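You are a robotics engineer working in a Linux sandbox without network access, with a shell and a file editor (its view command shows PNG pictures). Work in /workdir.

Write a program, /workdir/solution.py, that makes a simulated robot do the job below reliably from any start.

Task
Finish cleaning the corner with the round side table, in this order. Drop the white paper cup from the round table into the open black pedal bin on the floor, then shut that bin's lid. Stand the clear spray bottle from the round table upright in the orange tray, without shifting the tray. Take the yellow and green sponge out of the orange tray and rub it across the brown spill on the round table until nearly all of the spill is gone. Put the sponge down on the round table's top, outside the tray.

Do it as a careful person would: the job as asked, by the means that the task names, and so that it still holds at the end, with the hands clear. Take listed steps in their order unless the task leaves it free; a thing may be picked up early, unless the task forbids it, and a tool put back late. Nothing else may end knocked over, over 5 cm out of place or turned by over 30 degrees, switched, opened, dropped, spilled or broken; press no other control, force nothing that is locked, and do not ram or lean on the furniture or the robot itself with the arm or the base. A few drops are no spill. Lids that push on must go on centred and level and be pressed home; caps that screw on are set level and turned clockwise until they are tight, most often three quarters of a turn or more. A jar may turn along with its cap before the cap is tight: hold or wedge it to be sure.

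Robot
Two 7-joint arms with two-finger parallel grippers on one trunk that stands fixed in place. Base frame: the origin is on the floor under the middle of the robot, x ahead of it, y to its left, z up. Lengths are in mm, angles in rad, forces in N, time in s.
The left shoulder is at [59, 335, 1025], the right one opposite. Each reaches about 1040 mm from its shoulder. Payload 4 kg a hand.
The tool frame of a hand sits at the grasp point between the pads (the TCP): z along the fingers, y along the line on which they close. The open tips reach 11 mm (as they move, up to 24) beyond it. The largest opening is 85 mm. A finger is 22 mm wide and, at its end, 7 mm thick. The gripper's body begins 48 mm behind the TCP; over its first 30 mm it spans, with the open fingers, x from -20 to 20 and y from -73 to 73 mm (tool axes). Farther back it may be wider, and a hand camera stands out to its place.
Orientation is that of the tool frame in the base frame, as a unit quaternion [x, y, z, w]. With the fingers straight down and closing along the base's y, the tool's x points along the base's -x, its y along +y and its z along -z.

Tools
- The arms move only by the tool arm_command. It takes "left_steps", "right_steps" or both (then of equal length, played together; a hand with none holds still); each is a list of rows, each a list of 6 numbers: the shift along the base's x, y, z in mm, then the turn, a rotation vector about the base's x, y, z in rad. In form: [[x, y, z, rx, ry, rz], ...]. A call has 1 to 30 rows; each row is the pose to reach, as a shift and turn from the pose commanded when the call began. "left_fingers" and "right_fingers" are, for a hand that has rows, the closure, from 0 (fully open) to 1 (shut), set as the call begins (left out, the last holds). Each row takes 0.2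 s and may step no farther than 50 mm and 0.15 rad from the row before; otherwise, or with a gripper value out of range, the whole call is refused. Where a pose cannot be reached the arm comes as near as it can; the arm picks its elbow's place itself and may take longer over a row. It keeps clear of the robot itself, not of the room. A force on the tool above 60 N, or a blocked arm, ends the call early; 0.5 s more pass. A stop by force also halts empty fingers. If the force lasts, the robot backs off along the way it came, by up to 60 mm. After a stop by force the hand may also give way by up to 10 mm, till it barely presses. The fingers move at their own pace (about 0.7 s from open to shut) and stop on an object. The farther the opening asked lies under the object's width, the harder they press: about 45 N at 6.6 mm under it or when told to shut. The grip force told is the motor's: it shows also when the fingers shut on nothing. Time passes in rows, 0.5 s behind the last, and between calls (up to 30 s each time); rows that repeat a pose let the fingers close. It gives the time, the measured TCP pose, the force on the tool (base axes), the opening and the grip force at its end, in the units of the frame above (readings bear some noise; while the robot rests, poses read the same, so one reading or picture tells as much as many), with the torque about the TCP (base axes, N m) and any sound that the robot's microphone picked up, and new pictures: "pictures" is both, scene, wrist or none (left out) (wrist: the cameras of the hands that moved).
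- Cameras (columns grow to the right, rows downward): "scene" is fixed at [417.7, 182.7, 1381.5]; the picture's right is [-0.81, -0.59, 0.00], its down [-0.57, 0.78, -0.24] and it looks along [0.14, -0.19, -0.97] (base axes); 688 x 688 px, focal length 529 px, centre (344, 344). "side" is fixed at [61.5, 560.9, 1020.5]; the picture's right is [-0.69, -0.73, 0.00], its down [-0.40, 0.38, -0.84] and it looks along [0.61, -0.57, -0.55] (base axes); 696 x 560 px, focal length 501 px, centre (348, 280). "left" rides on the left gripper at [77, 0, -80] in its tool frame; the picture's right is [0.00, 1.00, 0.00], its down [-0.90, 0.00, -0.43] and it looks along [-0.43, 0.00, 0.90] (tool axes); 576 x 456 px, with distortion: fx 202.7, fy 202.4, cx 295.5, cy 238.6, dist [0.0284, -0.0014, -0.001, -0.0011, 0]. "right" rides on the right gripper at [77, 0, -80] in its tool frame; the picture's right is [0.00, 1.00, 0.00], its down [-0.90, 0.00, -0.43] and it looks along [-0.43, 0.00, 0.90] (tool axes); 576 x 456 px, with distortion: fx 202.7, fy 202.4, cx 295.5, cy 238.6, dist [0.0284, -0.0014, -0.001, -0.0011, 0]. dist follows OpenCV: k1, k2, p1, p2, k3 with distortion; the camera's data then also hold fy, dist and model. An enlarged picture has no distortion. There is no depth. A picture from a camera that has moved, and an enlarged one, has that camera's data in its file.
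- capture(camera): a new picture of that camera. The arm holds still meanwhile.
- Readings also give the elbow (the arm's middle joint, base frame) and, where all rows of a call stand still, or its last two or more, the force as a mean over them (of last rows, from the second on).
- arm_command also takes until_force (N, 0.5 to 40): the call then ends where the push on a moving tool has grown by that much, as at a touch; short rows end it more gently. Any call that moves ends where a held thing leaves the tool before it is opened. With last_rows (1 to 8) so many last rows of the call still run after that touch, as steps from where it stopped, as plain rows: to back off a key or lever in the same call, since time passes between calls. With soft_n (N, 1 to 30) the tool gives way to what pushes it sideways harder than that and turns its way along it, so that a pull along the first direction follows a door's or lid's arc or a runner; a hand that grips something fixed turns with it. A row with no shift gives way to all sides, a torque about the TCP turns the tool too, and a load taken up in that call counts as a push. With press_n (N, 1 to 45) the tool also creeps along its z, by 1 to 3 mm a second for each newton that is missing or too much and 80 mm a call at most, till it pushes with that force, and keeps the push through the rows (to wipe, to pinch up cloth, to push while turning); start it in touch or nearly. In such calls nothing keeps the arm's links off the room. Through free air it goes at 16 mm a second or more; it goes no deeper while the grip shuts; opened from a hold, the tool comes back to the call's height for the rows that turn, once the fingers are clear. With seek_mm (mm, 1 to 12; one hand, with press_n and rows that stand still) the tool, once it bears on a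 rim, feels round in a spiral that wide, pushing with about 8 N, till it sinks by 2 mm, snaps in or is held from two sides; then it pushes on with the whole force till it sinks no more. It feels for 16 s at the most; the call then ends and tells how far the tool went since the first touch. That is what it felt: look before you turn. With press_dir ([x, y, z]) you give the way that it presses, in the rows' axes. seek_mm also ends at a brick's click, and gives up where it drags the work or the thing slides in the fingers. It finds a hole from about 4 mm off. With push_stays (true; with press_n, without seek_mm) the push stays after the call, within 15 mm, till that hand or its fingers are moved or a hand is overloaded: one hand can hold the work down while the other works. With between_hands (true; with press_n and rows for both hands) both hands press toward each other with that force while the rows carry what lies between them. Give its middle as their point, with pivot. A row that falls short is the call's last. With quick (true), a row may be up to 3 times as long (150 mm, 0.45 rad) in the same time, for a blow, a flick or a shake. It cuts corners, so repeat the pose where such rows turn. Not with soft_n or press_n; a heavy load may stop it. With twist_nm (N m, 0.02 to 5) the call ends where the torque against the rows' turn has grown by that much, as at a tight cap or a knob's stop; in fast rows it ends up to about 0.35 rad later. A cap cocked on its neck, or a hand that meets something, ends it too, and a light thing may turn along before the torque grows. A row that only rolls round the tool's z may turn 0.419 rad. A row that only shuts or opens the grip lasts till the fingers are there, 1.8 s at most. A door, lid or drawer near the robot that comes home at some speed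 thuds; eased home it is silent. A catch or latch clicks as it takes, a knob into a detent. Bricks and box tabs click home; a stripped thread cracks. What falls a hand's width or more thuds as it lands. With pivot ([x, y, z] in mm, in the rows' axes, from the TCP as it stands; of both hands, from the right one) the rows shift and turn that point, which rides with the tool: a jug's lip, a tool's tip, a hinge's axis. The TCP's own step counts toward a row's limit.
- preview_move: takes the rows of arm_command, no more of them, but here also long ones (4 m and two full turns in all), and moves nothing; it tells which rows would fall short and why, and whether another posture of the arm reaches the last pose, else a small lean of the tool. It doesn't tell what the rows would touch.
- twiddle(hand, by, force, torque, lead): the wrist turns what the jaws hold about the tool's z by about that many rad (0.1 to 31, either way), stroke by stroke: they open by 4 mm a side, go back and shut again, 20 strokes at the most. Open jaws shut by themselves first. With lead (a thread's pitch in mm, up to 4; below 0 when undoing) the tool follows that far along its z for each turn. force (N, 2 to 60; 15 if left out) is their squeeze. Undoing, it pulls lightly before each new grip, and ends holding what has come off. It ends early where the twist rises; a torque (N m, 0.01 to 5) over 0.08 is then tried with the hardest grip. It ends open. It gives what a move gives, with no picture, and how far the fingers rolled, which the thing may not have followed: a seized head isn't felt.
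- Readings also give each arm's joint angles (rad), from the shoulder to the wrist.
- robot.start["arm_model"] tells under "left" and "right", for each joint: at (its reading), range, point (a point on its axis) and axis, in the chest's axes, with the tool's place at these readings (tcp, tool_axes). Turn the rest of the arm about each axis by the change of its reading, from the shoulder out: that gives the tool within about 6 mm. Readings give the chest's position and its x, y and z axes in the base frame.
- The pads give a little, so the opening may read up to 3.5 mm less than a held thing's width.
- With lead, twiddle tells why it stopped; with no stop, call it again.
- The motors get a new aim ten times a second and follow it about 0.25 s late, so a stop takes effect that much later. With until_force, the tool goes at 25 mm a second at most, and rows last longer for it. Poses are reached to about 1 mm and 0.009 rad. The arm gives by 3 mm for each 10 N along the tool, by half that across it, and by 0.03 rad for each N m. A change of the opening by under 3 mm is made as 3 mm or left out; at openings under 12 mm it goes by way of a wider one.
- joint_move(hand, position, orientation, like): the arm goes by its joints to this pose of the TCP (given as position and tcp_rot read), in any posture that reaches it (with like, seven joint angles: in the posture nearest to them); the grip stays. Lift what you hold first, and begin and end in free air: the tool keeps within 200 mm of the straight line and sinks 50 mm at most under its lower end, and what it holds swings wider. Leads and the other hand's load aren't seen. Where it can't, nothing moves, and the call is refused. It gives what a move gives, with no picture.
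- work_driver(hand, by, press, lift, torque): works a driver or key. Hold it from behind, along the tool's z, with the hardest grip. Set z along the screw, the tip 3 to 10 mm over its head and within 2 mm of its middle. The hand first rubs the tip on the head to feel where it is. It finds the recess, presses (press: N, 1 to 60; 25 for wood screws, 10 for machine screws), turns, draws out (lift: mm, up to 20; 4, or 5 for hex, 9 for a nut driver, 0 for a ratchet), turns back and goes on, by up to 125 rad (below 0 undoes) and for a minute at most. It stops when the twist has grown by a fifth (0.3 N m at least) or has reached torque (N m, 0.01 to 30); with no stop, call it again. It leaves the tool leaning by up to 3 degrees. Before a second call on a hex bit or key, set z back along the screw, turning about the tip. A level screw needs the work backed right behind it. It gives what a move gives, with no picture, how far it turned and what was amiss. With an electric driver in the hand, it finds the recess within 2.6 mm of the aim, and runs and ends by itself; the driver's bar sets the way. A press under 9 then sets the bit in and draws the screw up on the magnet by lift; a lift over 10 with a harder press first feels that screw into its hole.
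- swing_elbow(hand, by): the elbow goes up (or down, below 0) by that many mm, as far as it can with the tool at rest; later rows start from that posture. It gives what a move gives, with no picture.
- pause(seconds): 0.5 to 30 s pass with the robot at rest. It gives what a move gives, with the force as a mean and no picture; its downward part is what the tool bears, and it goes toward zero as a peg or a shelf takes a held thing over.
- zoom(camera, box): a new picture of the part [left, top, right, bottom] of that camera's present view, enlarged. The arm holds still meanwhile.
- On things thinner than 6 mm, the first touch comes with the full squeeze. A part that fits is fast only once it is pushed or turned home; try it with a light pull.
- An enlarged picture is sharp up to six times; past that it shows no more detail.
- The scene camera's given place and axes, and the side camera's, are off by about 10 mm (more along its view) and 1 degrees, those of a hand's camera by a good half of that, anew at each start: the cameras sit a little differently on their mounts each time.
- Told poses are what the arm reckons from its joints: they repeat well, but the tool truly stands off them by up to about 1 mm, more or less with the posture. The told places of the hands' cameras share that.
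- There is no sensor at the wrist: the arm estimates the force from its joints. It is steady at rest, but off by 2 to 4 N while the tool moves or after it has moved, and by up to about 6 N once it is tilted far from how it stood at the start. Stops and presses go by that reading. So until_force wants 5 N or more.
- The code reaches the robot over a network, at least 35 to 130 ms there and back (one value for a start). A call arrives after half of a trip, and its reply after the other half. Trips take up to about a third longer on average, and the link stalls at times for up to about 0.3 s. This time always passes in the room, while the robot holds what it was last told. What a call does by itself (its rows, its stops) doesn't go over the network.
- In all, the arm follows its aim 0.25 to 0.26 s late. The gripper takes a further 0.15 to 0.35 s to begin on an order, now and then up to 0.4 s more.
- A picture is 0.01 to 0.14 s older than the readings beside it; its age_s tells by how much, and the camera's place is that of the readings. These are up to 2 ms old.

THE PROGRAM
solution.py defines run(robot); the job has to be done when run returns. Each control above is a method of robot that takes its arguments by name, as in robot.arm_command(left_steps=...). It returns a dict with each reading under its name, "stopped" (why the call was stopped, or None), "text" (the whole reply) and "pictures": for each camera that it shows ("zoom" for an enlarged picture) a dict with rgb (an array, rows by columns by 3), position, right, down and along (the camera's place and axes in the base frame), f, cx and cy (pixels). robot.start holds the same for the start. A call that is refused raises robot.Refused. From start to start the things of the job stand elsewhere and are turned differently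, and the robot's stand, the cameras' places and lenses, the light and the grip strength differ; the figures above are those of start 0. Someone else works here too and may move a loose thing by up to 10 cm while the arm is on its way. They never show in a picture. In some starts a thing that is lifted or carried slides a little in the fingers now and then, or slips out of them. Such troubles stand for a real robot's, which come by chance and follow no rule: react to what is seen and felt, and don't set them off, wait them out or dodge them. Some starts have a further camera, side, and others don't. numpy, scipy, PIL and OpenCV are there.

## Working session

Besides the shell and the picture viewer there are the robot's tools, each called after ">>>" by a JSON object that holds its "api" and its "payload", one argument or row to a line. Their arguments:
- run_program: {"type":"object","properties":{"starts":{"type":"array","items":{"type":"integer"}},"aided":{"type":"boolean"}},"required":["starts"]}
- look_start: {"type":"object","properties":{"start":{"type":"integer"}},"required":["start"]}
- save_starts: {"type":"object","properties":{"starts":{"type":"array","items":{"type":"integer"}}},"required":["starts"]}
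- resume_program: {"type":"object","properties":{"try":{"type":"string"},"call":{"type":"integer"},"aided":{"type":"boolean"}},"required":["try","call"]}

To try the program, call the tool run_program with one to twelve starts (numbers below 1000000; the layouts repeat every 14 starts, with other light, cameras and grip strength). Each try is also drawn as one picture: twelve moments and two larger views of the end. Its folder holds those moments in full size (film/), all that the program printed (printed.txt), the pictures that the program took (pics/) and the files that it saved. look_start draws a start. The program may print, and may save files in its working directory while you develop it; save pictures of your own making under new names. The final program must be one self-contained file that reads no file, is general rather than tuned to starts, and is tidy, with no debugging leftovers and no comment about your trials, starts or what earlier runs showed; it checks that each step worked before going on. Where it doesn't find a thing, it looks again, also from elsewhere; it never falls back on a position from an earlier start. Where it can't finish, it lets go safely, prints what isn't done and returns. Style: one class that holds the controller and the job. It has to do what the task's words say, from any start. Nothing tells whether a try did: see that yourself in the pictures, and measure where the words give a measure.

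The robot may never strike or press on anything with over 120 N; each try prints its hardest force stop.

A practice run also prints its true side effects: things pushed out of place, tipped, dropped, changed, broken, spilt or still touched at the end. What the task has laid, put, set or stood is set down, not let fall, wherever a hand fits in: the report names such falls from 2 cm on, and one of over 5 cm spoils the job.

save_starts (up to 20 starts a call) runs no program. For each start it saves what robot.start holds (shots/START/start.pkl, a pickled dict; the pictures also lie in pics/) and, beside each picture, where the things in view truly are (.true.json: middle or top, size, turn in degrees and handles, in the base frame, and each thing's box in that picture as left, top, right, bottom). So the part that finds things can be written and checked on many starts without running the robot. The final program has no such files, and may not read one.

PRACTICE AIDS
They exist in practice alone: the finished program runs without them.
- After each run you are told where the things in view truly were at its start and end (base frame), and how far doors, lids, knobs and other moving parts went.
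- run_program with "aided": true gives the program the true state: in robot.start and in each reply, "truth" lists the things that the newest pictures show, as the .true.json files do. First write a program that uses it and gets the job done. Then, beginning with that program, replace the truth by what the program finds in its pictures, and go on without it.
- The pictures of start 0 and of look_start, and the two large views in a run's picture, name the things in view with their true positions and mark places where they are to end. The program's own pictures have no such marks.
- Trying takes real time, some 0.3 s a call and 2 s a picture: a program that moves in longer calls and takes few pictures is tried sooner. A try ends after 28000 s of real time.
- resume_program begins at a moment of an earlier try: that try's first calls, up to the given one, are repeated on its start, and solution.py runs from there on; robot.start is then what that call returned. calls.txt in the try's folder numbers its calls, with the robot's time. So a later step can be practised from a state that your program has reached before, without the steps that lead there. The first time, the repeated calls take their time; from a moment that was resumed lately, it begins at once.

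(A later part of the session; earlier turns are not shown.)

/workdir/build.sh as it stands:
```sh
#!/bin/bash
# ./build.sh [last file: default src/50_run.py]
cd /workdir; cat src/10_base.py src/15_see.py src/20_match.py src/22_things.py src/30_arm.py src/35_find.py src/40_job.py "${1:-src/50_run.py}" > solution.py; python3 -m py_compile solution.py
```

```bash
cd /workdir && ./build.sh && awk 'length>120' solution.py | wc -l && sed -n 1,520p solution.py
```

```text
0
"""Clean the corner with the round side table: cup, bin lid, spray bottle, spill, sponge.

Things are found by fitting their shapes to the overhead and hand cameras' pictures. The hands move
along ways that are checked against those shapes, and each step is confirmed by sight or by touch.

Lengths are in mm and angles in degrees; a pose is a pair (position, rotation matrix).
"""
import itertools

import cv2
import numpy as np
from scipy.optimize import least_squares
from scipy.spatial import KDTree
from scipy.spatial.transform import Rotation

UP = np.array([0.0, 0.0, 1.0])
OPEN, ROUND_BOTTLE, AJAR = 85.0, 62.0, 36.0     # openings of the fingers
REACH = (258.0, 716.0)          # shoulder to wrist, short of the ends of the elbow joint
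REST_JOINTS = [-0.5, 0.5, -0.3, 2.2, 0.2, 0.4, 0.0]
MOUNT_ERRORS = {"scene": [10, 10, 15, 1, 1, 1], "left": [6, 6, 8, 0.6, 0.6, 0.6], "right": [6, 6, 8, 0.6, 0.6, 0.6]}

# Sizes of the things. Where they stand is always found in the pictures.
TABLE_HEIGHT, TABLE_RADIUS, INLAY_RADIUS, DESK_HEIGHT = 521.0, 279.0, 247.0, 760.0
TRAY_HALF, TRAY_HEIGHT, TRAY_FLOOR = np.array([135.0, 114.0]), 45.0, 3.0
TRAY_SLICES = [(44.0, 1.6, 19.5), (36.0, 1.6, 19.5), (2.0, 23.0, 15.0)]      # height, inset, corner radius
CUP_RADIUS, CUP_HEIGHT = 32.5, 70.0
BOTTLE_RADIUS, BOTTLE_HEIGHT = 21.5, 185.0
SPONGE_HALF = np.array([45.0, 30.0, 16.0])
SPONGE_SLICES = [(16.0, 0.5, 7.0), (8.0, 0.0, 7.0)]
BIN_RADIUS, BIN_HEIGHT, HINGE_OUT = 128.0, 312.0, 139.0
LID_LENGTH, LID_THICKNESS = 269.0, 35.0


# ---------------------------------------------------------------- geometry

def heading(az):
    az = np.radians(az)
    return np.stack([np.cos(az), np.sin(az), np.zeros_like(az)], axis=-1)


def bearing(v):
    return float(np.degrees(np.arctan2(v[1], v[0])))


def wrap(angle, period=360.0):
    return (angle + period / 2) % period - period / 2


def turn(axis, angle):
    return Rotation.from_rotvec(np.radians(angle) * np.asarray(axis, float)).as_matrix()


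def hand_axes(az, tilt):
    """Fingers leaning by tilt from straight down toward az, the camera on the far side."""
    return turn(UP, az) @ turn([0, 1, 0], -tilt) @ np.diag([1.0, -1.0, -1.0])


def shifted(pose, by):
    return pose[0] + by, pose[1]


def backed(pose, by):
    return pose[0] - by * pose[1][:, 2], pose[1]


def stacked(poses):
    return np.array([p for p, _ in poses]), np.array([a for _, a in poses])


def pose_gap(first, second):
    """The distance and the angle between two poses."""
    angle = Rotation.from_matrix(first[1] @ second[1].T).magnitude()
    return np.linalg.norm(first[0] - second[0]), np.degrees(angle)


def sample_path(poses, step, angle_step=0.12):
    """Poses along the straight lines through the given ones, without the first."""
    out = []
    for (p, a), (q, b) in zip(poses, poses[1:]):
        spin = Rotation.from_matrix(b @ a.T).as_rotvec()
        count = int(max(np.linalg.norm(q - p) / step, np.linalg.norm(spin) / angle_step)) + 1
        t = np.arange(1, count + 1)[:, None] / count
        out += zip(p + t * (q - p), Rotation.from_rotvec(t * spin).as_matrix() @ a)
    return out


def rows_from(origin, poses):
    p, a = origin
    return [np.r_[q - p, Rotation.from_matrix(b @ a.T).as_rotvec()].tolist() for q, b in poses]


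def corner_gap(*overhangs):
    """Signed distance to a block, from how far a point overhangs it along each axis."""
    outside = np.sqrt(sum(np.maximum(o, 0) ** 2 for o in overhangs))
    return outside + np.minimum(np.maximum.reduce(np.broadcast_arrays(*overhangs)), 0)


def oblong_gap(points, centre, yaw, half, rounding=0.0):
    """Signed distance, seen from above, to a rectangle with rounded corners."""
    d = points[..., :2] - centre[:2]
    along, across = d @ heading(yaw)[:2], d @ heading(yaw + 90)[:2]
    return corner_gap(abs(along) - half[0] + rounding, abs(across) - half[1] + rounding) - rounding


def cylinder_gap(points, foot, axis, radius, low, high):
    d = points - foot
    h = d @ axis
    off = np.linalg.norm(d - h[..., None] * axis, axis=-1)
    return corner_gap(off - radius, np.maximum(low - h, h - high))


def sponge_gap(points, centre, axes):
    return corner_gap(*np.moveaxis(abs((points - centre) @ axes) - SPONGE_HALF + 5, -1, 0)) - 5


def lid_frame(mouth, az, angle):
    """The bin's hinge, the direction from it along the lid, and the lid's outward normal."""
    out, a = heading(az), np.radians(angle)
    return mouth + HINGE_OUT * out, np.sin(a) * UP - np.cos(a) * out, np.cos(a) * UP + np.sin(a) * out


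def finger_tip(opening):
    """How far the tips reach beyond the grasp point."""
    return 24.0 - 13.0 * (opening / OPEN) ** 2


def hand_spheres(opening):
    """The gripper, its cameras and the wrist as rows of (x, y, z, radius) in the tool frame."""
    tip, half = finger_tip(opening), opening / 2
    balls = [(0, 0, -66, 18), (80, 0, -96, 21), (52, 0, -113, 9), (-46, 0, -95, 19), (-46, 0, -109, 19)]
    balls += [(62, y, -150, 24) for y in (-28, 0, 28)]
    balls += [(0, 0, z, 41) for z in range(-130, -311, -30)]
    for side in (-1, 1):
        balls.append((0, side * 21, -70, 19))
        for x in (-1, 1):
            balls += [(5 * x, side * (half + 6), tip - back, 6) for back in (6, 16, 26, 36)]
            knuckle, root = np.array([half + 19, tip - 52]), np.array([48 + 0.16 * opening, -84])
            for y, z in np.linspace(knuckle, root, 3):
                balls.append((7 * x, side * y, z, 12))
            balls.append((10 * x, side * (half / 2 + 8), tip / 2 - 56, 9))
    return np.array(balls, float)


def rod_spheres(foot, axis, sections):
    return np.array([np.r_[foot + h * axis, radius] for h, radius in sections])


def bottle_spheres(foot, axis):
    """The first sphere sits on the foot and so reaches under it, as the bottle may slide down in the fingers."""
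    return rod_spheres(foot, axis, [(h, BOTTLE_RADIUS) for h in range(0, 101, 25)] + [(135, 30), (160, 32)])


def sponge_spheres(centre, axes):
    """The second sphere sits right over the first."""
    corners = itertools.product((-33, -11, 11, 33), (-18, 0, 18), (-4, 4))
    return np.array([np.r_[centre + axes @ c, 12.0] for c in corners])


def into_hand(spheres, pose):
    return np.c_[(spheres[:, :3] - pose[0]) @ pose[1], spheres[:, 3]]


# ---------------------------------------------------------------- pictures

def make_view(picture, camera):
    """A picture without lens distortion, with its pinhole model and a mask of its usable pixels."""
    rgb = np.asarray(picture["rgb"], np.uint8)
    free = np.ones(rgb.shape[:2], np.uint8)
    f, centre = picture["f"], np.array([picture["cx"], picture["cy"]]) - 0.5
    if "dist" in picture:
        lens, pinhole = (np.array([[f, 0, centre[0]], [0, fy, centre[1]], [0, 0, 1]]) for fy in (picture["fy"], f))
        rgb, free = (cv2.undistort(image, lens, np.array(picture["dist"]), None, pinhole) for image in (rgb, free))
    free = cv2.erode(free, np.ones((11, 11), np.uint8), borderValue=0)
    return {"camera": camera, "f": f, "centre": centre, "origin": np.array(picture["position"], float),
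            "axes": np.array([picture["right"], picture["down"], picture["along"]], float).T,
            "rgb": cv2.GaussianBlur(rgb.astype(np.float32), (0, 0), 0.7), "free": free, "fields": {}}


def remounted(view, mount):
    """The view with its camera shifted (mm) and turned (degrees) along its own axes."""
    return dict(view, origin=view["origin"] + view["axes"] @ mount[:3], axes=view["axes"] @ turn(mount[3:], 1))


def project(view, points):
    local = (points - view["origin"]) @ view["axes"]
    return view["centre"] + view["f"] * local[..., :2] / np.maximum(local[..., 2:], 1.0)


def on_level(view, pixels, z):
    """Where the rays through the pixels meet a level plane."""
    rays = np.c_[(pixels - view["centre"]) / view["f"], np.ones(len(pixels))] @ view["axes"].T
    return view["origin"] + rays * (z - view["origin"][2]) / np.minimum(rays[:, 2:], -1e-3)


def sample(image, pixels):
    """The image's values at an array of pixel positions; 0 outside of it."""
    flat = pixels.reshape(-1, 2).astype(np.float32)
    grid = np.pad(flat, ((0, -len(flat) % 512), (0, 0))).reshape(-1, 512, 2)
    values = cv2.remap(image.astype(np.float32, copy=False), grid, None, cv2.INTER_LINEAR)
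    return values.reshape(-1, *image.shape[2:])[:len(flat)].reshape(pixels.shape[:-1] + image.shape[2:])


def blank_out(view, spheres):
    """Take what the spheres hide out of the view's usable pixels."""
    rows, columns = np.mgrid[0:view["free"].shape[0]:4, 0:view["free"].shape[1]:4]
    rays = np.dstack([(np.dstack([columns, rows]) - view["centre"]) / view["f"], np.ones(rows.shape)])
    rays /= np.linalg.norm(rays, axis=-1, keepdims=True)
    local = (spheres[:, :3] - view["origin"]) @ view["axes"]
    grazing = np.sqrt(np.maximum((local ** 2).sum(axis=1) - spheres[:, 3] ** 2, 0))
    hidden = ((rays @ local.T > grazing) & (grazing > 0)).any(axis=-1).astype(np.uint8)
    hidden = cv2.resize(cv2.dilate(hidden, np.ones((3, 3), np.uint8)), view["free"].shape[::-1])
    view["free"] = view["free"] * (1 - hidden)


def without_specks(mask, size):
    return cv2.morphologyEx(mask.astype(np.uint8), cv2.MORPH_OPEN, np.ones((size, size), np.uint8)) > 0


def outline(view, mask):
    """Usable pixels on the border of the largest patch of a mask."""
    doubled = cv2.resize(without_specks(mask, 3).astype(np.uint8), None, fx=2, fy=2, interpolation=cv2.INTER_NEAREST)
    contours = cv2.findContours(doubled, cv2.RETR_EXTERNAL, cv2.CHAIN_APPROX_NONE)[0]
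    if not contours:
        return np.zeros((0, 2))
    pixels = max(contours, key=cv2.contourArea)[:, 0] / 2 - 0.25
    pixels = pixels[::len(pixels) // 300 + 1]
    return pixels[sample(view["free"], pixels) > 0.9]


def tray_outline(view):
    red, green, blue = view["rgb"].transpose(2, 0, 1)
    glow = np.where(red > 1.6 * blue, red - 1.3 * green, 0)
    return outline(view, glow > max(0.45 * np.percentile(glow, 99.3), 18))


def sponge_masks(view):
    """The green pad and the yellow foam."""
    red, green, blue = cv2.GaussianBlur(view["rgb"], (0, 0), 1.0).transpose(2, 0, 1) * view["free"]
    return (green > 1.2 * red + 2) & (green > 1.1 * blue + 1), (green > 0.62 * red) & (green > 2.1 * blue + 2)


def block_misfit(view, pixels, centre, yaw, half, slices):
    """How far outside of a block's silhouette each pixel lies, in mm."""
    return np.min([oblong_gap(on_level(view, pixels, centre[2] + h), centre, yaw, half - inset, rounding)
                   for h, inset, rounding in slices], axis=0)


def fit_block(view, pixels, z, half, slices):
    """The (centre, yaw) of the block with this outline, or None if it is another shape or too little of it."""
    if len(pixels) < 40:
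        return None
    points = on_level(view, pixels, z + slices[0][0])
    (x, y), _, angle = cv2.minAreaRect(points[:, :2].astype(np.float32))
    fits = [least_squares(lambda p: block_misfit(view, pixels, np.r_[p[:2], z], p[2], half, slices),
                          [x, y, yaw], loss="cauchy", f_scale=1.5) for yaw in (angle, angle + 90)]
    fit = min(fits, key=lambda fit: fit.cost)
    centre = np.r_[fit.x[:2], z]
    close = abs(fit.fun) < 3 + 1.5 * np.linalg.norm(centre - view["origin"]) / view["f"]
    sectors = np.unique(np.arctan2(*(points[close] - centre).T[:2]) // (np.pi / 8))
    return (centre, wrap(fit.x[2], 180)) if len(sectors) >= 9 and close.mean() > 0.5 else None


def fit_sponge(views, guess):
    """The sponge's (middle, axes): the guess if its outlines stay within that, or else a fit in any attitude."""
    masks = [~without_specks(~np.logical_or(*sponge_masks(view)), 5) for view in views]
    sights = [on_level(view, outline(view, mask)[::5], TABLE_HEIGHT + 35) for view, mask in zip(views, masks)]
    if sum(len(sight) > 8 for sight in sights) < 2:
        return None
    points = np.vstack(sights)
    rays = np.vstack([sight - view["origin"] for sight, view in zip(sights, views)])
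    rays /= np.linalg.norm(rays, axis=1, keepdims=True)

    def misfits(middle, axes):
        depths = ((middle - points) * rays).sum(axis=1) + np.arange(-54, 55, 3)[:, None]
        return sponge_gap(points + depths[..., None] * rays, middle, axes).min(axis=0)

    if guess is not None and np.percentile(misfits(*guess), 90) < 7:
        return guess
    attitudes = Rotation.from_euler("ZYX", grid(range(0, 180, 45), (-55, 0, 55), (0, 80)), degrees=True)
    fits = [least_squares(lambda x: misfits(x[:3], turn(x[3:], 1)), np.r_[np.median(points, axis=0), spin],
                          loss="cauchy", f_scale=2, max_nfev=30) for spin in attitudes.as_rotvec(degrees=True)]
    fit = min(fits, key=lambda fit: fit.cost)
    axes = turn(fit.x[3:], 1)
    return (fit.x[:3], axes if axes[2, 2] > 0 else axes * [1, -1, -1]) if np.mean(abs(fit.fun) < 4) > 0.6 else None


def inlay_outline(view, table):
    """Pixels where the table's pale inlay meets its brown border."""
    radii = INLAY_RADIUS + np.arange(-28.0, 29.0)
    spokes = np.array([heading(az) for az in range(0, 360, 2)])
    pixels = project(view, table + spokes[:, None] * radii[:, None])
    rgb = sample(view["rgb"], pixels) + 8
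    fall = np.log(rgb[:, :-4, 1:].sum(-1) / rgb[:, 4:, 1:].sum(-1))
    rows, at = np.arange(len(spokes)), np.clip(fall.argmax(axis=1) + 2, 6, len(radii) - 7)
    inner, outer = rgb[rows, at - 6], rgb[rows, at + 6]
    good = (outer[:, 0] / outer[:, 2] > 1.3 * inner[:, 0] / inner[:, 2]) & (inner[:, 0] < 1.25 * inner[:, 1])
    good &= (outer[:, 0] < 0.8 * inner[:, 0]) & (sample(view["free"], pixels[rows, at]) > 0.9)
    step = rgb[..., 1][rows[:, None], at[:, None] + np.arange(-5, 6)]
    middle = at - 5.5 + np.clip((step - step[:, -1:]) / np.maximum(step[:, :1] - step[:, -1:], 1), 0, 1).sum(axis=1)
    return project(view, table + spokes * (radii[0] + middle)[:, None])[good]


# ---------------------------------------------------------------- matching shapes to pictures

def edge_field(view):
    """Edge strength and direction as doubled-angle vectors, sharp and then ever more spread out."""
    if "edges" not in view["fields"]:
        tone = np.log(view["rgb"] + 12)
        gx, gy = cv2.Scharr(tone, -1, 1, 0) / 32, cv2.Scharr(tone, -1, 0, 1) / 32
        field = cv2.GaussianBlur(np.dstack([(gx * gx - gy * gy).sum(-1), 2 * (gx * gy).sum(-1)]), (0, 0), 0.7)
        size = np.linalg.norm(field, axis=-1, keepdims=True)
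        floor = 0.0008 + 4 * np.median(size[view["free"] > 0])
        field *= view["free"][..., None] / (size + floor)
        levels = [field] + [cv2.GaussianBlur(field, (0, 0), blur) * gain for blur, gain in ((2, 1.3), (4, 2), (8, 3))]
        view["fields"]["edges"] = np.hstack(levels)
    return view["fields"]["edges"]


def edge_match(view, lines, spread):
    """How well each row of lines, given as (rows, lines, points, 3), lies on edges; spread is the slack in mm."""
    pixels = project(view, lines)
    middles, spans = (pixels[:, :, 1:] + pixels[:, :, :-1]) / 2, np.diff(pixels, axis=2)
    depth = np.maximum((lines[:, :1, :1] - view["origin"]) @ view["axes"][:, 2], 30)
    level = np.clip(np.round(np.log2(view["f"] * spread / depth)), 0, 3)
    usable = sample(view["free"], middles)
    middles[..., 0] += level * view["free"].shape[1]
    field = sample(edge_field(view), middles)
    dx, dy = spans[..., 0], spans[..., 1]
    match = (field[..., 0] * (dy * dy - dx * dx) - 2 * field[..., 1] * dx * dy) / (dx * dx + dy * dy + 1e-6)
    return (usable * np.minimum(match, 1)).mean(axis=(1, 2)) / (0.25 + 0.75 * usable.mean(axis=(1, 2)))


def square_to(axes):
    """Two unit vectors square to each axis and to each other."""
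    first = np.cross(axes, [0.31, 0.83, 0.05])
    first /= np.linalg.norm(first, axis=-1, keepdims=True)
    return first, np.cross(axes, first)


def ring(feet, axes, height, radius, count=32):
    """For each foot and axis, one closed line round the axis."""
    first, second = square_to(axes)
    a = np.linspace(0, 2 * np.pi, count + 1)[:, None]
    spokes = np.cos(a) * first[..., None, :] + np.sin(a) * second[..., None, :]
    return ((feet + height * axes)[:, None] + radius * spokes)[:, None]


def disc_outline(view, middles, normals, back, front, count):
    """The line that bounds a thick disc in the view; back and front are (height, radius) of its two rims."""
    low, high = (ring(middles, normals, *rim, count) for rim in (back, front))
    rim_in_sight = ((low - middles[:, None, None]) * (view["origin"] - low)).sum(axis=-1, keepdims=True) > 0
    front_in_sight = ((view["origin"] - middles) * normals).sum(axis=-1) > 0
    return np.where(rim_in_sight == front_in_sight[:, None, None, None], low, high)


def facing(view, feet, axes):
    """The camera's height along each axis, its distance from it, and the directions to it and aside."""
    offset = view["origin"] - feet
    height = (offset * axes).sum(axis=-1, keepdims=True)
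    distance = np.linalg.norm(offset - height * axes, axis=-1, keepdims=True) + 1e-6
    toward = (offset - height * axes) / distance
    return height, distance, toward, np.cross(axes, toward)


def flanks(view, feet, axes, low, high, count):
    """The two lines that bound a cone in the view; low and high are (height, radius)."""
    height, distance, toward, aside = facing(view, feet, axes)
    cosine = np.clip((low[1] + (height - low[0]) * (high[1] - low[1]) / (high[0] - low[0])) / distance, -1, 1)
    spokes = np.stack([cosine * toward + side * np.sqrt(1 - cosine ** 2) * aside for side in (-1, 1)], axis=1)
    heights, radii = np.linspace(low, high, count + 1).T[..., None]
    return feet[:, None, None] + heights * axes[..., None, None, :] + radii * spokes[:, :, None]


def near_arc(view, feet, axes, height, radius, count):
    """The part of a ring that faces the camera."""
    _, _, toward, aside = facing(view, feet, axes)
    a = np.linspace(-1.2, 1.2, count + 1)[:, None]
    spokes = np.cos(a) * toward[:, None] + np.sin(a) * aside[:, None]
    return ((feet + height * axes)[:, None] + radius * spokes)[:, None]


def share(view, points, colour):
    """For each row of points, the part of those in sight that have a colour."""
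    pixels = project(view, points).reshape(len(points), -1, 2)
    usable = sample(view["free"], pixels)
    coloured = colour(*np.moveaxis(sample(view["rgb"], pixels) + 4, -1, 0))
    return (coloured * usable).sum(axis=1) / (usable.sum(axis=1) + 0.3)


def grid(*ranges):
    return np.stack(np.meshgrid(*ranges, indexing="ij"), axis=-1).reshape(-1, len(ranges)).astype(float)


def spots(centre, radius, step):
    """Grid points within a circle, as (x, y)."""
    offsets = grid(*[np.arange(-radius, radius + 1, step)] * 2)
    return centre[:2] + offsets[np.linalg.norm(offsets, axis=1) <= radius]


def level_map(half, step):
    """The points of a level square round the origin, and the shape of the picture that they make."""
    steps = np.arange(-half, half, step)
    return grid(steps, steps, [0]), (len(steps), len(steps))


def best_match(score, guesses, steps):
    """The (score, parameters) of the best guess, after the most promising few are refined on ever finer grids."""
    steps = np.array(steps, float)
    values = np.concatenate([score(part, 0.6 * steps[0]) for part in np.array_split(guesses, len(guesses) // 2000 + 1)])
    seeds = []
    for _ in range(12):
        seeds.append(guesses[np.argmax(values)])
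        values[(abs(guesses - seeds[-1]) < 2.5 * steps).all(axis=1)] = -np.inf
    offsets = grid(*[(0, -1, 1)] * len(steps)) * steps
    for scale in (0.6, 0.45, 0.3, 0.2, 0.15, 0.1, 0.06):
        trials = np.array(seeds)[:, None] + scale * offsets
        values = score(trials.reshape(-1, len(steps)), 0.6 * scale * steps[0]).reshape(len(seeds), -1)
        seeds = trials[np.arange(len(seeds)), values.argmax(axis=1)]
    return values.max(), seeds[values.max(axis=1).argmax()]


def is_tan(red, green, blue):
    return (red > 1.05 * green) & (red < 1.7 * green) & (blue < 0.85 * green)


def is_brown(red, green, blue):
    return (red > 1.25 * green) & (red > 1.5 * blue) & (red < 3 * green)


def is_pale(red, green, blue):
    return (green > 55) & (abs(red - green) < 0.2 * green) & (abs(blue - green) < 0.16 * green)


def is_black(red, green, _):
    return np.maximum(red, green) < 30


def table_match(view, places, spread):
    """The top's brown border."""
    tops = np.c_[places, np.full(len(places), TABLE_HEIGHT)]
    edges = sum(edge_match(view, ring(tops, UP, 0, radius, 64), spread) for radius in (INLAY_RADIUS, TABLE_RADIUS))
    return (edges + share(view, ring(tops, UP, 0, (INLAY_RADIUS + TABLE_RADIUS) / 2, 64), is_brown)) / 3


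def desk_match(view, lines, spread, table):
    """The desk top's front edge; lines are rows of (distance from the table's middle, direction)."""
    away = heading(lines[:, 1])
    middles = np.r_[table[:2], DESK_HEIGHT] + lines[:, :1] * away
    points = middles[:, None] + np.linspace(-280, 280, 29)[:, None] * np.cross(UP, away)[:, None]
    return edge_match(view, points[:, None], spread)


def mouth_match(view, places, spread):
    """The bin's black, round top."""
    mouths = np.c_[places, np.full(len(places), BIN_HEIGHT)]
    inside = np.concatenate([ring(mouths, UP, 0, radius, 12) for radius in (60, 115)], axis=1)
    return 0.6 * edge_match(view, ring(mouths, UP, 0, BIN_RADIUS - 4, 48), spread) + 0.4 * share(view, inside, is_black)


def lid_match(view, bins, spread):
    """The raised black lid; bins are rows of (x, y, direction of the hinge, lid angle)."""
    hinges, along, normals = lid_frame(np.c_[bins[:, :2], np.full(len(bins), BIN_HEIGHT)], bins[:, 2], bins[:, 3:])
    middles = hinges + HINGE_OUT * along
    inside = np.concatenate([ring(middles, normals, 8, radius, 12) for radius in (60, 115)], axis=1)
    border = disc_outline(view, middles, normals, (1.5, BIN_RADIUS), (14.5, BIN_RADIUS - 3.3), 48)
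    return 0.6 * edge_match(view, border, spread) + 0.4 * share(view, inside, is_black)


def bin_match(view, bins, spread):
    return (mouth_match(view, bins[:, :2], spread) + lid_match(view, bins, spread)) / 2


def cup_match(view, feet, axes, spread):
    """The round rim and the tan inside."""
    rim = edge_match(view, ring(feet, axes, CUP_HEIGHT - 1, CUP_RADIUS - 1), spread)
    return 0.7 * rim + 0.3 * share(view, ring(feet, axes, CUP_HEIGHT - 1, CUP_RADIUS - 7, 16), is_tan)


def fallen_cup_match(view, feet, axes, spread):
    """The tapering flanks and both ends."""
    ends = (0, CUP_RADIUS - 10), (CUP_HEIGHT - 1, CUP_RADIUS - 1)
    rings = sum(edge_match(view, ring(feet, axes, *end, 12), spread) for end in ends)
    return 0.4 * edge_match(view, flanks(view, feet, axes, *ends, 4), spread) + 0.3 * rings


def bottle_match(view, feet, axes, spread):
    """The flanks, the collar, the pale head, the foot and the liquid's level or, if it isn't upright, the shoulders."""
    radius = BOTTLE_RADIUS
    parts = [(0.28, flanks(view, feet, axes, (4, radius), (108, radius), 12)),
             (0.1, flanks(view, feet, axes, (131, 15), (147, 15), 3)),
             (0.08, near_arc(view, feet, axes, 131, 15, 8)), (0.08, near_arc(view, feet, axes, 147, 14.5, 8))]
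    if axes is UP:
        parts += [(0.14, near_arc(view, feet, axes, 1, radius - 1, 8)), (0.12, ring(feet, axes, 87, radius - 1.5, 16))]
    else:
        parts += [(0.14, ring(feet, axes, 1, radius - 1, 12)),
                  (0.12, flanks(view, feet, axes, (110, 21), (130, 12.5), 2))]
    edges = sum(weight * edge_match(view, lines, spread) for weight, lines in parts)
    running_on = edge_match(view, flanks(view, feet, axes, (-70, radius), (-25, radius), 4), spread)
    head = feet[:, None] + np.arange(135.0, 175, 6)[:, None] * axes[..., None, :]
    return edges - 0.1 * np.maximum(running_on, 0) + 0.2 * share(view, head, is_pale)


def together(match, views, *known):
    """A score that is the mean of a match over several views."""
    return lambda guesses, spread: np.mean([match(view, guesses, spread, *known) for view in views], axis=0)


def fit_rod(views, match, length, middles, directions):
    """The score and the (foot, axis) of a round thing in any attitude, searched from these middles and directions."""
    def unpack(rods):
        axes = rods[:, 3:] / np.linalg.norm(rods[:, 3:], axis=1, keepdims=True)
        return rods[:, :3] - length / 2 * axes, axes

    def rod_match(view, rods, spread):
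        return match(view, *unpack(rods), spread)

    guesses = np.c_[np.repeat(middles, len(directions), axis=0), np.tile(directions, (len(middles), 1))]
    score, rod = best_match(together(rod_match, views), guesses, [9] * 3 + [20 / length] * 3)
    return score, tuple(part[0] for part in unpack(rod[None]))
```

View /workdir/v/a.png

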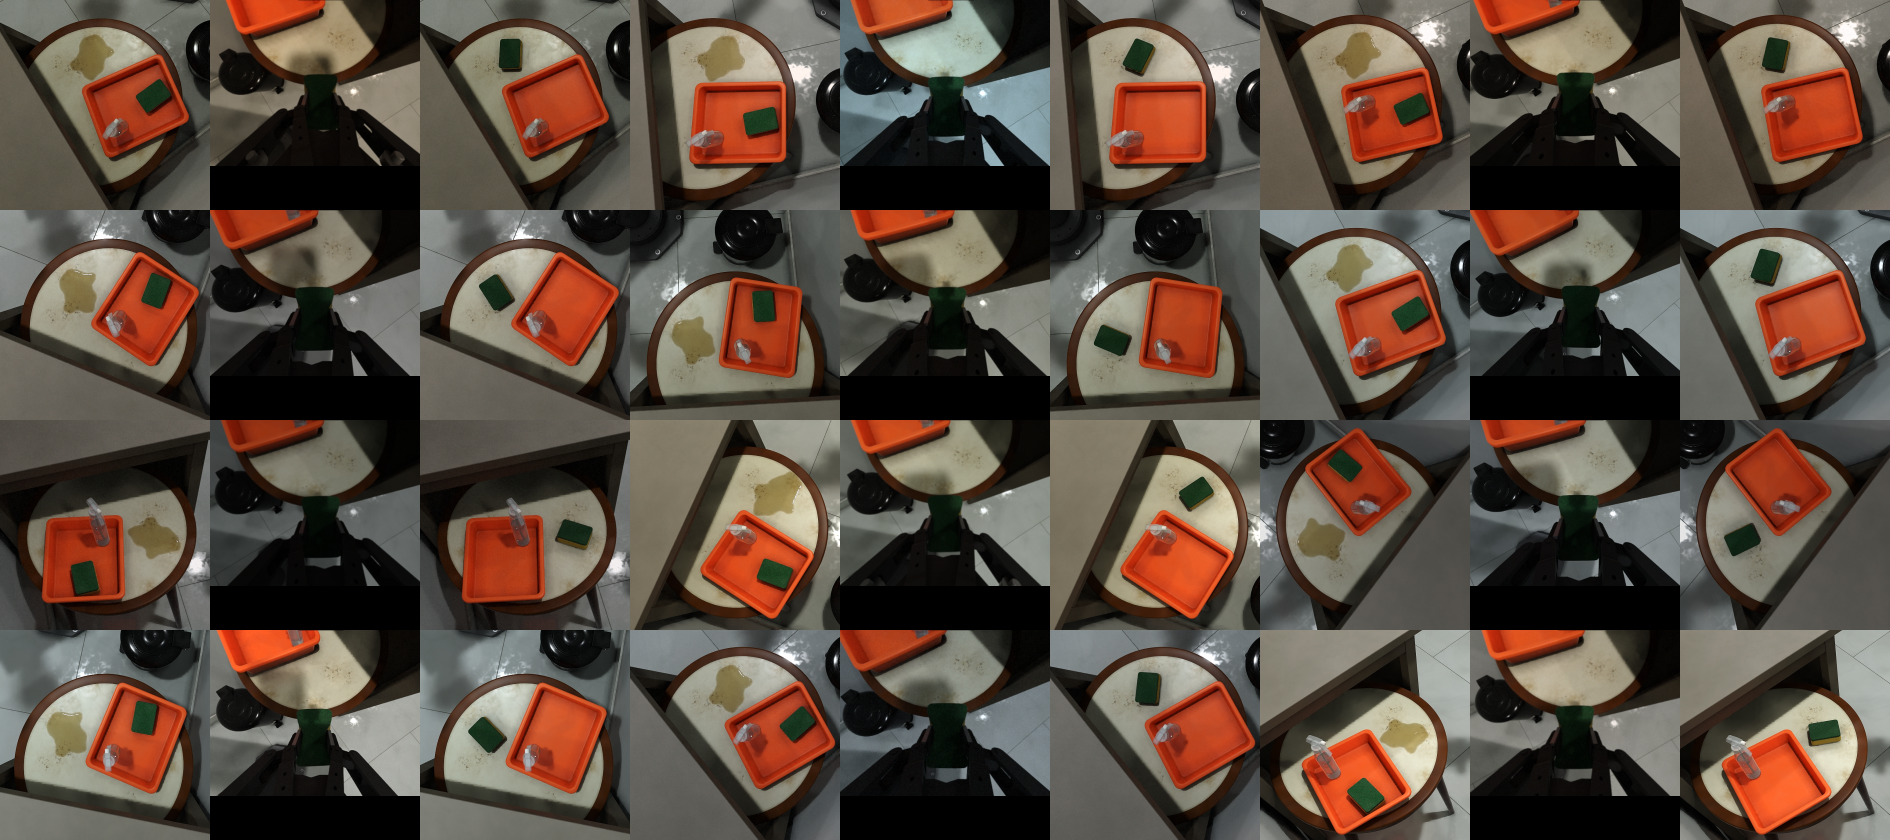

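```bash
cd /workdir && sed -n 520,980p solution.py
```

```text
class CornerCleaner:
    """Drives the two arms, keeps track of what stands where, and does the job."""

    def __init__(self, robot):
        self.robot = robot
        self.state = robot.start
        self.table = None       # middle of its top
        self.desk = None        # (a point on its front edge, direction away from us)
        self.bin = None         # (middle of its mouth, direction of the hinge, lid angle)
        self.tray = None        # (middle of its foot, yaw)
        self.tray_home = None   # middle of its foot at first
        self.cup = None         # (middle of its foot, axis)
        self.bottle = None      # (middle of its foot, axis)
        self.sponge = None      # (middle, axes along its length, width and height)
        self.spill = None       # points of the table's top that it covered at first
        self.remains = None     # those that it still covers
        self.views = []         # those that show a toppled thing
        self.mounts = {}        # camera: the shift and turn that put its told pose right
        self.load = {"left": None, "right": None}       # spheres in the tool frame
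        self.taken_at = {}      # hand: the pose in which it took its load
        self.arms = {}
        for hand, model in robot.start["arm_model"].items():
            joints = np.array(model["point"]) + robot.start["chest position"]
            tcp = np.array(model["tcp"]) + robot.start["chest position"]
            links = np.diff([joints[1], joints[3], joints[5], tcp], axis=0)
            self.arms[hand] = (joints[1], *np.linalg.norm(links, axis=1))

    # ------------------------------------------------------------ arm control

    def pose(self, hand):
        return (np.array(self.state[hand + "_position"]),
                Rotation.from_quat(self.state[hand + "_tcp_rot"]).as_matrix())

    def opening(self, hand):
        return self.state[hand + "_grip_width"]

    def body(self, hand):
        """The hand and its load as spheres in the tool frame."""
        spheres = hand_spheres(self.opening(hand))
        return spheres if self.load[hand] is None else np.vstack([spheres, self.load[hand]])

    def radial(self, hand, point):
        """The direction from the shoulder to a point."""
        return bearing(point - self.arms[hand][0])

    def command(self, hand, rows, **options):
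        self.state = self.robot.arm_command(**{hand + "_steps": rows}, **options)
        return self.state["stopped"] is None

    def follow(self, hand, poses, step=35.0, **options):
        """Go through the poses in straight lines; False if the arm stopped or fell short."""
        samples = sample_path([self.pose(hand)] + list(poses), step)
        for first in range(0, len(samples), 30):
            if not self.command(hand, rows_from(self.pose(hand), samples[first:first + 30]), **options):
                return False
        return np.linalg.norm(self.pose(hand)[0] - samples[-1][0]) < 12

    def grip(self, hand, opening):
        if abs(self.opening(hand) - opening) > 2:
            self.command(hand, [[0.0] * 6], **{hand + "_fingers": float(1 - opening / OPEN)})

    def previews(self, hand, poses):
        rows = rows_from(self.pose(hand), sample_path([self.pose(hand)] + list(poses), 150.0, 0.4))
        return "fall short" not in self.robot.preview_move(**{hand + "_steps": rows[:30]})["text"]

    @staticmethod
    def rest_pose(hand):
        return np.array([370.0, 400.0 if hand == "left" else -400.0, 840.0]), hand_axes(0, 0)

    def take_rest_posture(self, hand):
        position, axes = self.rest_pose(hand)
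        self.state = self.robot.joint_move(hand=hand, position=position.tolist(), like=REST_JOINTS,
                                           orientation=Rotation.from_matrix(axes).as_quat().tolist())

    def wake(self, hand):
        """Draw the hand back from wherever it starts and bring its camera to the far side."""
        position, axes = self.pose(hand)
        rest = self.rest_pose(hand)[0]
        self.follow(hand, [(np.r_[position[:2], max(position[2], rest[2])], axes), (rest, axes)])
        self.take_rest_posture(hand)
        self.grip(hand, OPEN)
        return np.linalg.norm(self.pose(hand)[0] - rest) < 30

    def rest(self, hand):
        """Park the hand out of the overhead camera's way and undo the drift of its joints."""
        rest = self.rest_pose(hand)
        if np.linalg.norm(self.pose(hand)[0] - rest[0]) > 15:
            self.travel(hand, rest) or self.travel(hand, (rest[0], self.pose(hand)[1]))
        drift = np.abs(np.array(self.state[hand + "_joint angles"]) - REST_JOINTS).max()
        if drift > 0.7 and self.pose(hand)[0][2] > rest[0][2] - 20:
            self.take_rest_posture(hand)

    # ------------------------------------------------------------ room to move

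    def lid_frame(self, angle):
        return lid_frame(*self.bin[:2], angle)

    def obstacles(self, points):
        """Signed distance from the points to each thing that is known and not in a hand."""
        gaps = {}
        if self.table is not None:
            gaps["table"] = cylinder_gap(points, self.table, UP, TABLE_RADIUS, -80, 0)
        if self.tray is not None:
            height = points[..., 2] - self.tray[0][2]
            inset = -oblong_gap(points, *self.tray, TRAY_HALF, 20)
            wall = np.clip(23 - 0.22 * height, 13, 23)
            gaps["tray"] = corner_gap(np.maximum(-inset, inset - wall), height - TRAY_HEIGHT)
        if self.desk is not None:
            edge, away = self.desk
            depth, above = (points - edge) @ away, points[..., 2] - edge[2]
            beside_table = TABLE_RADIUS + 15 - np.linalg.norm((points - self.table)[..., :2], axis=-1)
            gaps["desk"] = np.minimum.reduce([corner_gap(-depth, np.maximum(above, -28 - above)),
                                              corner_gap(20 - depth, np.maximum(above, -84 - above)),
                                              corner_gap(20 - depth, above, beside_table),
                                              corner_gap(160 - depth, above)])
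        if self.bin is not None:
            mouth, az, angle = self.bin
            hinge, along, normal = self.lid_frame(angle)
            gaps["bin"] = cylinder_gap(points, mouth, UP, BIN_RADIUS, -BIN_HEIGHT, 5)
            gaps["lid"] = cylinder_gap(points, hinge + HINGE_OUT * along, normal, BIN_RADIUS + 2, 0, 28)
            gaps["behind the bin"] = 115 - (points - hinge) @ heading(az)
        if self.cup is not None:
            gaps["cup"] = cylinder_gap(points, *self.cup, CUP_RADIUS, 0, CUP_HEIGHT)
        if self.bottle is not None:
            gaps["bottle"] = cylinder_gap(points, *self.bottle, BOTTLE_RADIUS, 0, 125)
            gaps["trigger"] = cylinder_gap(points, *self.bottle, 36, 121, BOTTLE_HEIGHT)
        if self.sponge is not None:
            gaps["sponge"] = sponge_gap(points, *self.sponge)
        return gaps

    def strain(self, hand, positions, axes):
        """0 where the arm reaches with ease, elbow up; 1 and more at the ends of its joints."""
        shoulder, upper, fore, tool = self.arms[hand]
        wrist = positions - tool * axes[..., 2]
        span = np.linalg.norm(wrist - shoulder, axis=-1, keepdims=True)
        line = (wrist - shoulder) / span
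        lift = UP - line * line[..., 2:]
        lift /= np.linalg.norm(lift, axis=-1, keepdims=True)
        part = (span ** 2 + upper ** 2 - fore ** 2) / (2 * span)
        elbow = shoulder + part * line + np.sqrt(np.maximum(upper ** 2 - part ** 2, 0)) * lift
        bend = np.arccos(np.clip(((wrist - elbow) * axes[..., 2]).sum(-1) / fore, -1, 1))
        span = span[..., 0]
        worst = np.maximum.reduce([(REACH[0] - span) / 20, (span - REACH[1]) / 12, (bend - 2.0) / 0.25])
        return np.maximum(worst + 1, 0) ** 2

    def clearances(self, poses, spheres):
        """For each obstacle, the gap to the spheres of the tool frame at each pose."""
        positions, axes = stacked(poses)
        points = positions[:, None] + spheres[:, :3] @ axes.transpose(0, 2, 1)
        return {name: (gap - spheres[:, 3]).min(axis=1) for name, gap in self.obstacles(points).items()}

    def crowding(self, hand, poses, spheres, wanted=None, usual=25.0):
        """A cost for each pose: 0 with the wanted room all round, inf if it touches or is out of reach."""
        strain = self.strain(hand, *stacked(poses))
        cost = np.where(strain < 1.5, 0.3 * strain, np.inf)
        for name, gap in self.clearances(poses, spheres).items():
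            room = (wanted or {}).get(name, usual)
            if room is not None:
                cost += np.where(gap < 2.0, np.inf, (np.maximum(room - gap, 0) / room) ** 2)
        return cost

    def load_centre(self, hand):
        return self.load[hand][:, :3].mean(axis=0)

    def over_floor(self, hand, positions, axes):
        """For each pose, from 0 to 1, how surely a load that slipped out would land on the floor."""
        if self.load[hand] is None:
            return np.zeros(len(positions))
        places = (positions + axes @ self.load_centre(hand))[:, :2]
        off_table = np.linalg.norm(places - self.table[:2], axis=1) - TABLE_RADIUS
        off_bin = np.linalg.norm(places - self.bin[0][:2], axis=1) - BIN_RADIUS
        return np.clip(1 + np.minimum(off_table, off_bin) / 50, 0, 1)

    def ways(self, hand, start, goal):
        """Straight and roundabout ways between two poses, short and safe ones first."""
        ways = [[goal]]
        for rise, draw in itertools.product((0, 20, 45, 70, 100, 140, 200), (0, -60, 50, 110, 180)):
            first, last = (p + rise * UP - draw * heading(self.radial(hand, p)) for p, _ in (start, goal))
            level = max(first[2], last[2])
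            routes = [(first, goal[0]), (start[0], last), (first, last),
                      (np.r_[first[:2], level], np.r_[last[:2], level])]
            turns = [(start[1], goal[1]), (start[1], start[1]), (goal[1], goal[1])]
            ways += [[(p, a), (q, b), goal] for (p, q), (a, b) in itertools.product(routes, turns)]

        def effort(way):
            positions, axes = stacked([start] + sample_path([start] + way, 40.0, 0.15))
            wrists = positions - 150 * axes[..., 2]
            steps = np.linalg.norm(np.diff([positions, wrists], axis=1), axis=-1).mean(axis=0)
            length = steps @ (1 + 2 * self.over_floor(hand, positions, axes)[1:])
            return length + 150 * self.strain(hand, positions, axes).max()

        return sorted(ways, key=effort)

    def way_out(self, hand, pose, spheres):
        """Short steps from a pose in a tight place, each toward where there is more room."""
        steps, path = 10 * grid(*[(0, 1, -1)] * 3), [pose]
        while len(path) < 20:
            best = np.argmin(self.crowding(hand, [shifted(path[-1], step) for step in steps], spheres, usual=45.0))
            if best == 0:
                break
            path.append(shifted(path[-1], steps[best]))
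        return path

    def clear_ways(self, hand, goal):
        """Ways to a pose that keep hand and load off the room, the narrow ones last."""
        start, spheres = self.pose(hand), self.body(hand)
        ends = self.clearances([start, goal], spheres)
        if any(gaps[1] < -5 for gaps in ends.values()):
            return

        def shortfall(way):
            samples = sample_path([start] + way, 15.0, 0.08)
            from_start, from_goal = (np.linalg.norm(stacked(samples)[0] - p, axis=1) for p, _ in (start, goal))
            worst = 0.0
            for name, gap in self.clearances(samples, spheres).items():
                room = np.minimum(ends[name][0] + 0.15 * from_start, ends[name][1] + 0.15 * from_goal)
                worst = max(worst, np.max((np.minimum(room, 22.0) - gap) / np.clip(room, 8.0, 22.0)))
            return worst

        narrow = []
        for winding in (False, True):
            out, back = (self.way_out(hand, pose, spheres) if winding else [pose] for pose in (start, goal))
            for middle in self.ways(hand, out[-1], back[-1]):
                way = out[1:] + middle + back[-2::-1]
                lack = shortfall(way)
                if lack <= 0.25:
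                    yield way
                elif lack <= 0.7:
                    narrow.append((lack, way))
        yield from (way for _, way in sorted(narrow, key=lambda pair: pair[0]))

    def travel(self, hand, goal, step=35.0):
        """Go to a pose by the first clear way that the arm can take."""
        for way in itertools.islice(self.clear_ways(hand, goal), 24):
            if self.previews(hand, way):
                return self.follow(hand, way, step)
        return False

    # ------------------------------------------------------------ picking up and setting down

    def holds(self, hand):
        return self.state[hand + "_grasp_force"] > 0.9

    def still_holds(self, hand):
        """A thing that slides in the fingers eases the grip for a moment, so feel twice."""
        if not self.holds(hand):
            self.state = self.robot.pause(seconds=1.0)
        if not self.holds(hand):
            self.load[hand] = None
        return self.load[hand] is not None

    def rated(self, hand, grasps, costs, wanted, retreat, opening=OPEN):
        """The grasps and their costs, raised where there is little room on the way in or the tray would be caught."""
        spheres = hand_spheres(opening)
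        total = np.array(costs, float) + self.crowding(hand, grasps, spheres, wanted)
        for distance in (25, 55, 90, 130):
            total += self.crowding(hand, [retreat(g, distance) for g in grasps], spheres, wanted) / 3
        between_tips = grid([0], np.linspace(-opening, opening, 9) / 2, [finger_tip(opening / 2) - 6], [3])
        return grasps, np.where(self.clearances(grasps, between_tips)["tray"] > 0, total, np.inf)

    def grasps_across(self, hand, thing, heights):
        """Grasps from above on a toppled thing, and costs that favour those in which it can be stood up."""
        foot, axis = thing
        grasps, costs = [], []
        for height, flip, tilt in itertools.product(heights, (0, 180), range(-15, 61, 5)):
            az = bearing(axis) + flip
            off = wrap(az - self.radial(hand, foot))
            grasps.append((foot + height * axis + 8 * UP, hand_axes(az, tilt)))
            cost = (off / 120) ** 2 + ((tilt + 10) / 50) ** 2 + ((height - heights[0]) / 40) ** 2
            costs.append(cost + (tilt > 0) + flip / 90 if abs(off) < 105 else np.inf)
        return grasps, costs

    def close_in(self, hand, find, plan, retreat, opening=OPEN):
        """Bring the open hand round a thing, looking again at each stage and starting over if it moved."""
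        stages = (130, 70, 35, 0)
        self.grip(hand, opening)
        reached, choice = 0, None
        for _ in range(12):
            grasps, costs = plan(hand)
            if np.isinf(costs.min()):
                break
            if choice is None or costs[choice] > costs.min() + 0.5:
                choice = int(np.argmin(costs))
            if reached:
                off, turned = pose_gap(self.pose(hand), retreat(grasps[choice], stages[reached - 1]))
                if off > (25, 18, 12, 8)[reached - 1] or turned > 20:
                    self.back_off(hand, retreat, 70 - stages[reached - 1])
                    reached, choice = 0, int(np.argmin(costs))
            if reached == len(stages):
                return True
            aim = retreat(grasps[choice], stages[reached])
            arrived = self.follow(hand, [aim], 14.0, until_force=12) if reached else self.travel(hand, aim)
            reached += 1
            if not (arrived and (find(hand) or reached > 2)):       # close up, the hand may hide or shade it
                break
        if reached:
            self.back_off(hand, retreat, 90 - stages[reached - 1])
        return False

    def back_off(self, hand, retreat, distance):
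        if distance > 0:
            self.follow(hand, [retreat(self.pose(hand), distance)], 20.0)

    def lift(self, hand, obstacle):
        """How far over the pose in which it was taken the load is clear of an obstacle."""
        return 12 + max(-self.clearances([self.taken_at[hand]], self.load[hand])[obstacle][0], 0)

    def pick_up(self, hand, openings, spheres):
        """Shut the fingers on a thing in steps, lifting a little after each."""
        self.taken_at[hand] = self.pose(hand)
        self.load[hand] = into_hand(spheres, self.pose(hand))
        for opening in openings:
            self.grip(hand, opening)
            self.follow(hand, [shifted(self.pose(hand), self.lift(hand, "tray") / len(openings) * UP)], 8.0)
        return self.still_holds(hand)

    def carry(self, hand, goal):
        for _ in range(8):
            arrived = self.travel(hand, goal, 22.0)
            if not self.still_holds(hand):
                return False
            if arrived:
                return True
        return False

    def lower(self, hand, depth, force=5.0):
        """Go down until hand or load bears on something; False if it met nothing."""
        bottom = shifted(self.pose(hand), -depth * UP)
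        for _ in range(3):
            if self.follow(hand, [bottom], 8.0, until_force=force):
                return False
            if "force" in (self.state["stopped"] or ""):
                break
        return True

    def let_go(self, hand, retreat):
        self.grip(hand, OPEN)
        self.load[hand] = None
        self.back_off(hand, retreat, 90)

    def withdraw(self, hand, retreat):
        """Put back what the hand may still hold, open it and park it."""
        if self.load[hand] is not None:
            self.carry(hand, shifted(self.taken_at[hand], self.lift(hand, "table") * UP))
            self.lower(hand, max(self.pose(hand)[0][2] - self.taken_at[hand][0][2], 0) + 8)
        if self.opening(hand) < OPEN - 5:
            self.let_go(hand, retreat)
        self.rest(hand)
        return True

    # ------------------------------------------------------------ looking

    def picture(self, hand, around):
        """A hand camera's picture, or else the overhead one's, enlarged round a point if one is given."""
        if hand or around is None:
            return self.robot.capture(camera=hand or "scene")["pictures"][hand or "scene"]
        whole = make_view(self.robot.start["pictures"]["scene"], "scene")
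        half = 330 * whole["f"] / ((around - whole["origin"]) @ whole["axes"][:, 2])
        size = np.array(whole["free"].shape[::-1])
        middle = np.clip(project(whole, around + 40 * UP), 0, size)
        box = np.clip([middle - half, middle + half], 0, size).astype(int).ravel().tolist()
        return self.robot.zoom(camera="scene", box=box)["pictures"]["zoom"]

    def look(self, hand=None, around=None):
        """A new view, with the hands and what they hold masked out."""
        camera = hand or "scene"
        view = remounted(make_view(self.picture(hand, around), camera), self.mounts[camera])
        for arm in self.arms:
            (position, axes), spheres = self.pose(arm), self.body(arm)
            blank_out(view, np.c_[position + spheres[:, :3] @ axes.T, spheres[:, 3] + 2])
        return view

    def lookouts(self, hand, target):
        """Two poses from which a hand's camera looks down on a point."""
        sides = np.array([-25, 25] if hand == "left" else [25, -25])
        return [(target - 300 * heading(az) + 310 * UP, hand_axes(az, 32)) for az in self.radial(hand, target) + sides]

    def views_round(self, target):
        """Views of a point from overhead and from the lookouts of the free hands."""
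        views = [self.look(around=target)]
        for hand in self.arms:
            if self.load[hand] is None:
                views += [self.look(hand) for pose in self.lookouts(hand, target) if self.travel(hand, pose)]
                self.rest(hand)
        return views

    def seek(self, find, target=None):
        """Look for a thing from overhead and, failing that, from the free hands in several places."""
        if find():
            return True
        for hand in self.arms:
            if self.load[hand] is None:
                poses = self.lookouts(hand, self.table if target is None else target)
                found = any(self.travel(hand, pose) and find(hand) for pose in poses)
                self.rest(hand)
                if found:
                    return True
        return find()

    # ------------------------------------------------------------ the furniture

    def find_table(self, hand=None):
        """A first estimate of the tray and of the table round it."""
        view = self.look(hand)
        tray = fit_block(view, tray_outline(view), TABLE_HEIGHT, TRAY_HALF, TRAY_SLICES)
        if tray is None:
            return False
        score, place = best_match(together(table_match, [view]), spots(tray[0], 230, 12), (12, 12))
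        if score > 0.25:
            self.tray, self.table = tray, np.r_[place, TABLE_HEIGHT]
        return score > 0.25

    def calibrate(self, views):
        """Fit table, tray and camera mounts so that all views agree; False if they don't."""
        sights = []
        for view in views:
            place = best_match(together(table_match, [view]), spots(self.table, 60, 12), (12, 12))[1]
            sights.append((view, tray_outline(view)[::3], inlay_outline(view, np.r_[place, TABLE_HEIGHT])[::2]))
        errors = np.array(list(MOUNT_ERRORS.values()))

        def unpack(x):
            return (np.r_[x[:2], TABLE_HEIGHT], (np.r_[x[2:4], TABLE_HEIGHT], x[4]),
                    dict(zip(MOUNT_ERRORS, x[5:].reshape(errors.shape) * errors)))

        def misfits(x):
            table, tray, mounts = unpack(x)
            parts = []
            for told, tray_pixels, inlay_pixels in sights:
                view = remounted(told, mounts[told["camera"]])
                parts += [block_misfit(view, tray_pixels, *tray, TRAY_HALF, TRAY_SLICES),
                          np.linalg.norm(on_level(view, inlay_pixels, TABLE_HEIGHT) - table, axis=1) - INLAY_RADIUS]
            return np.concatenate(parts)

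        def residuals(x):
            mm = misfits(x)
            return np.r_[np.sign(mm) * np.sqrt(np.log1p(mm ** 2 / 4.5)), x[5:]]

        first = np.r_[self.table[:2], self.tray[0][:2], self.tray[1], np.zeros(errors.size)]
        fit = least_squares(residuals, first, x_scale=np.r_[[10] * 4, 2, np.ones(errors.size)])
        self.table, self.tray, self.mounts = unpack(fit.x)
        return np.mean(abs(misfits(fit.x)) < 4) > 0.85

    def survey(self):
        """Look at the table from overhead and from both hands; find the furniture and the cameras' mounts."""
        self.mounts = {camera: np.zeros(6) for camera in MOUNT_ERRORS}
        self.desk = self.bin = self.cup = self.bottle = self.sponge = None
        if not self.seek(self.find_table, np.array([REACH[1], 0.0, TABLE_HEIGHT])):
            return False
        views = self.views_round(self.table) + [self.look()]
        if not self.calibrate(views):
            return False
        self.tray_home = self.tray[0]
        views = [remounted(view, self.mounts[view["camera"]]) for view in views]
        lines = grid(np.arange(-200, 400, 8), np.arange(-100, 101, 2))
        score, (distance, az) = best_match(together(desk_match, views, self.table), lines, (8, 2))
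        if score > 0.3:
            self.desk = (np.r_[self.table[:2], DESK_HEIGHT] + distance * heading(az), heading(az))
        if not (self.place_bin(views[1:]) or self.seek(self.find_bin, self.table / 2 + 260 * UP)):
            return False
```

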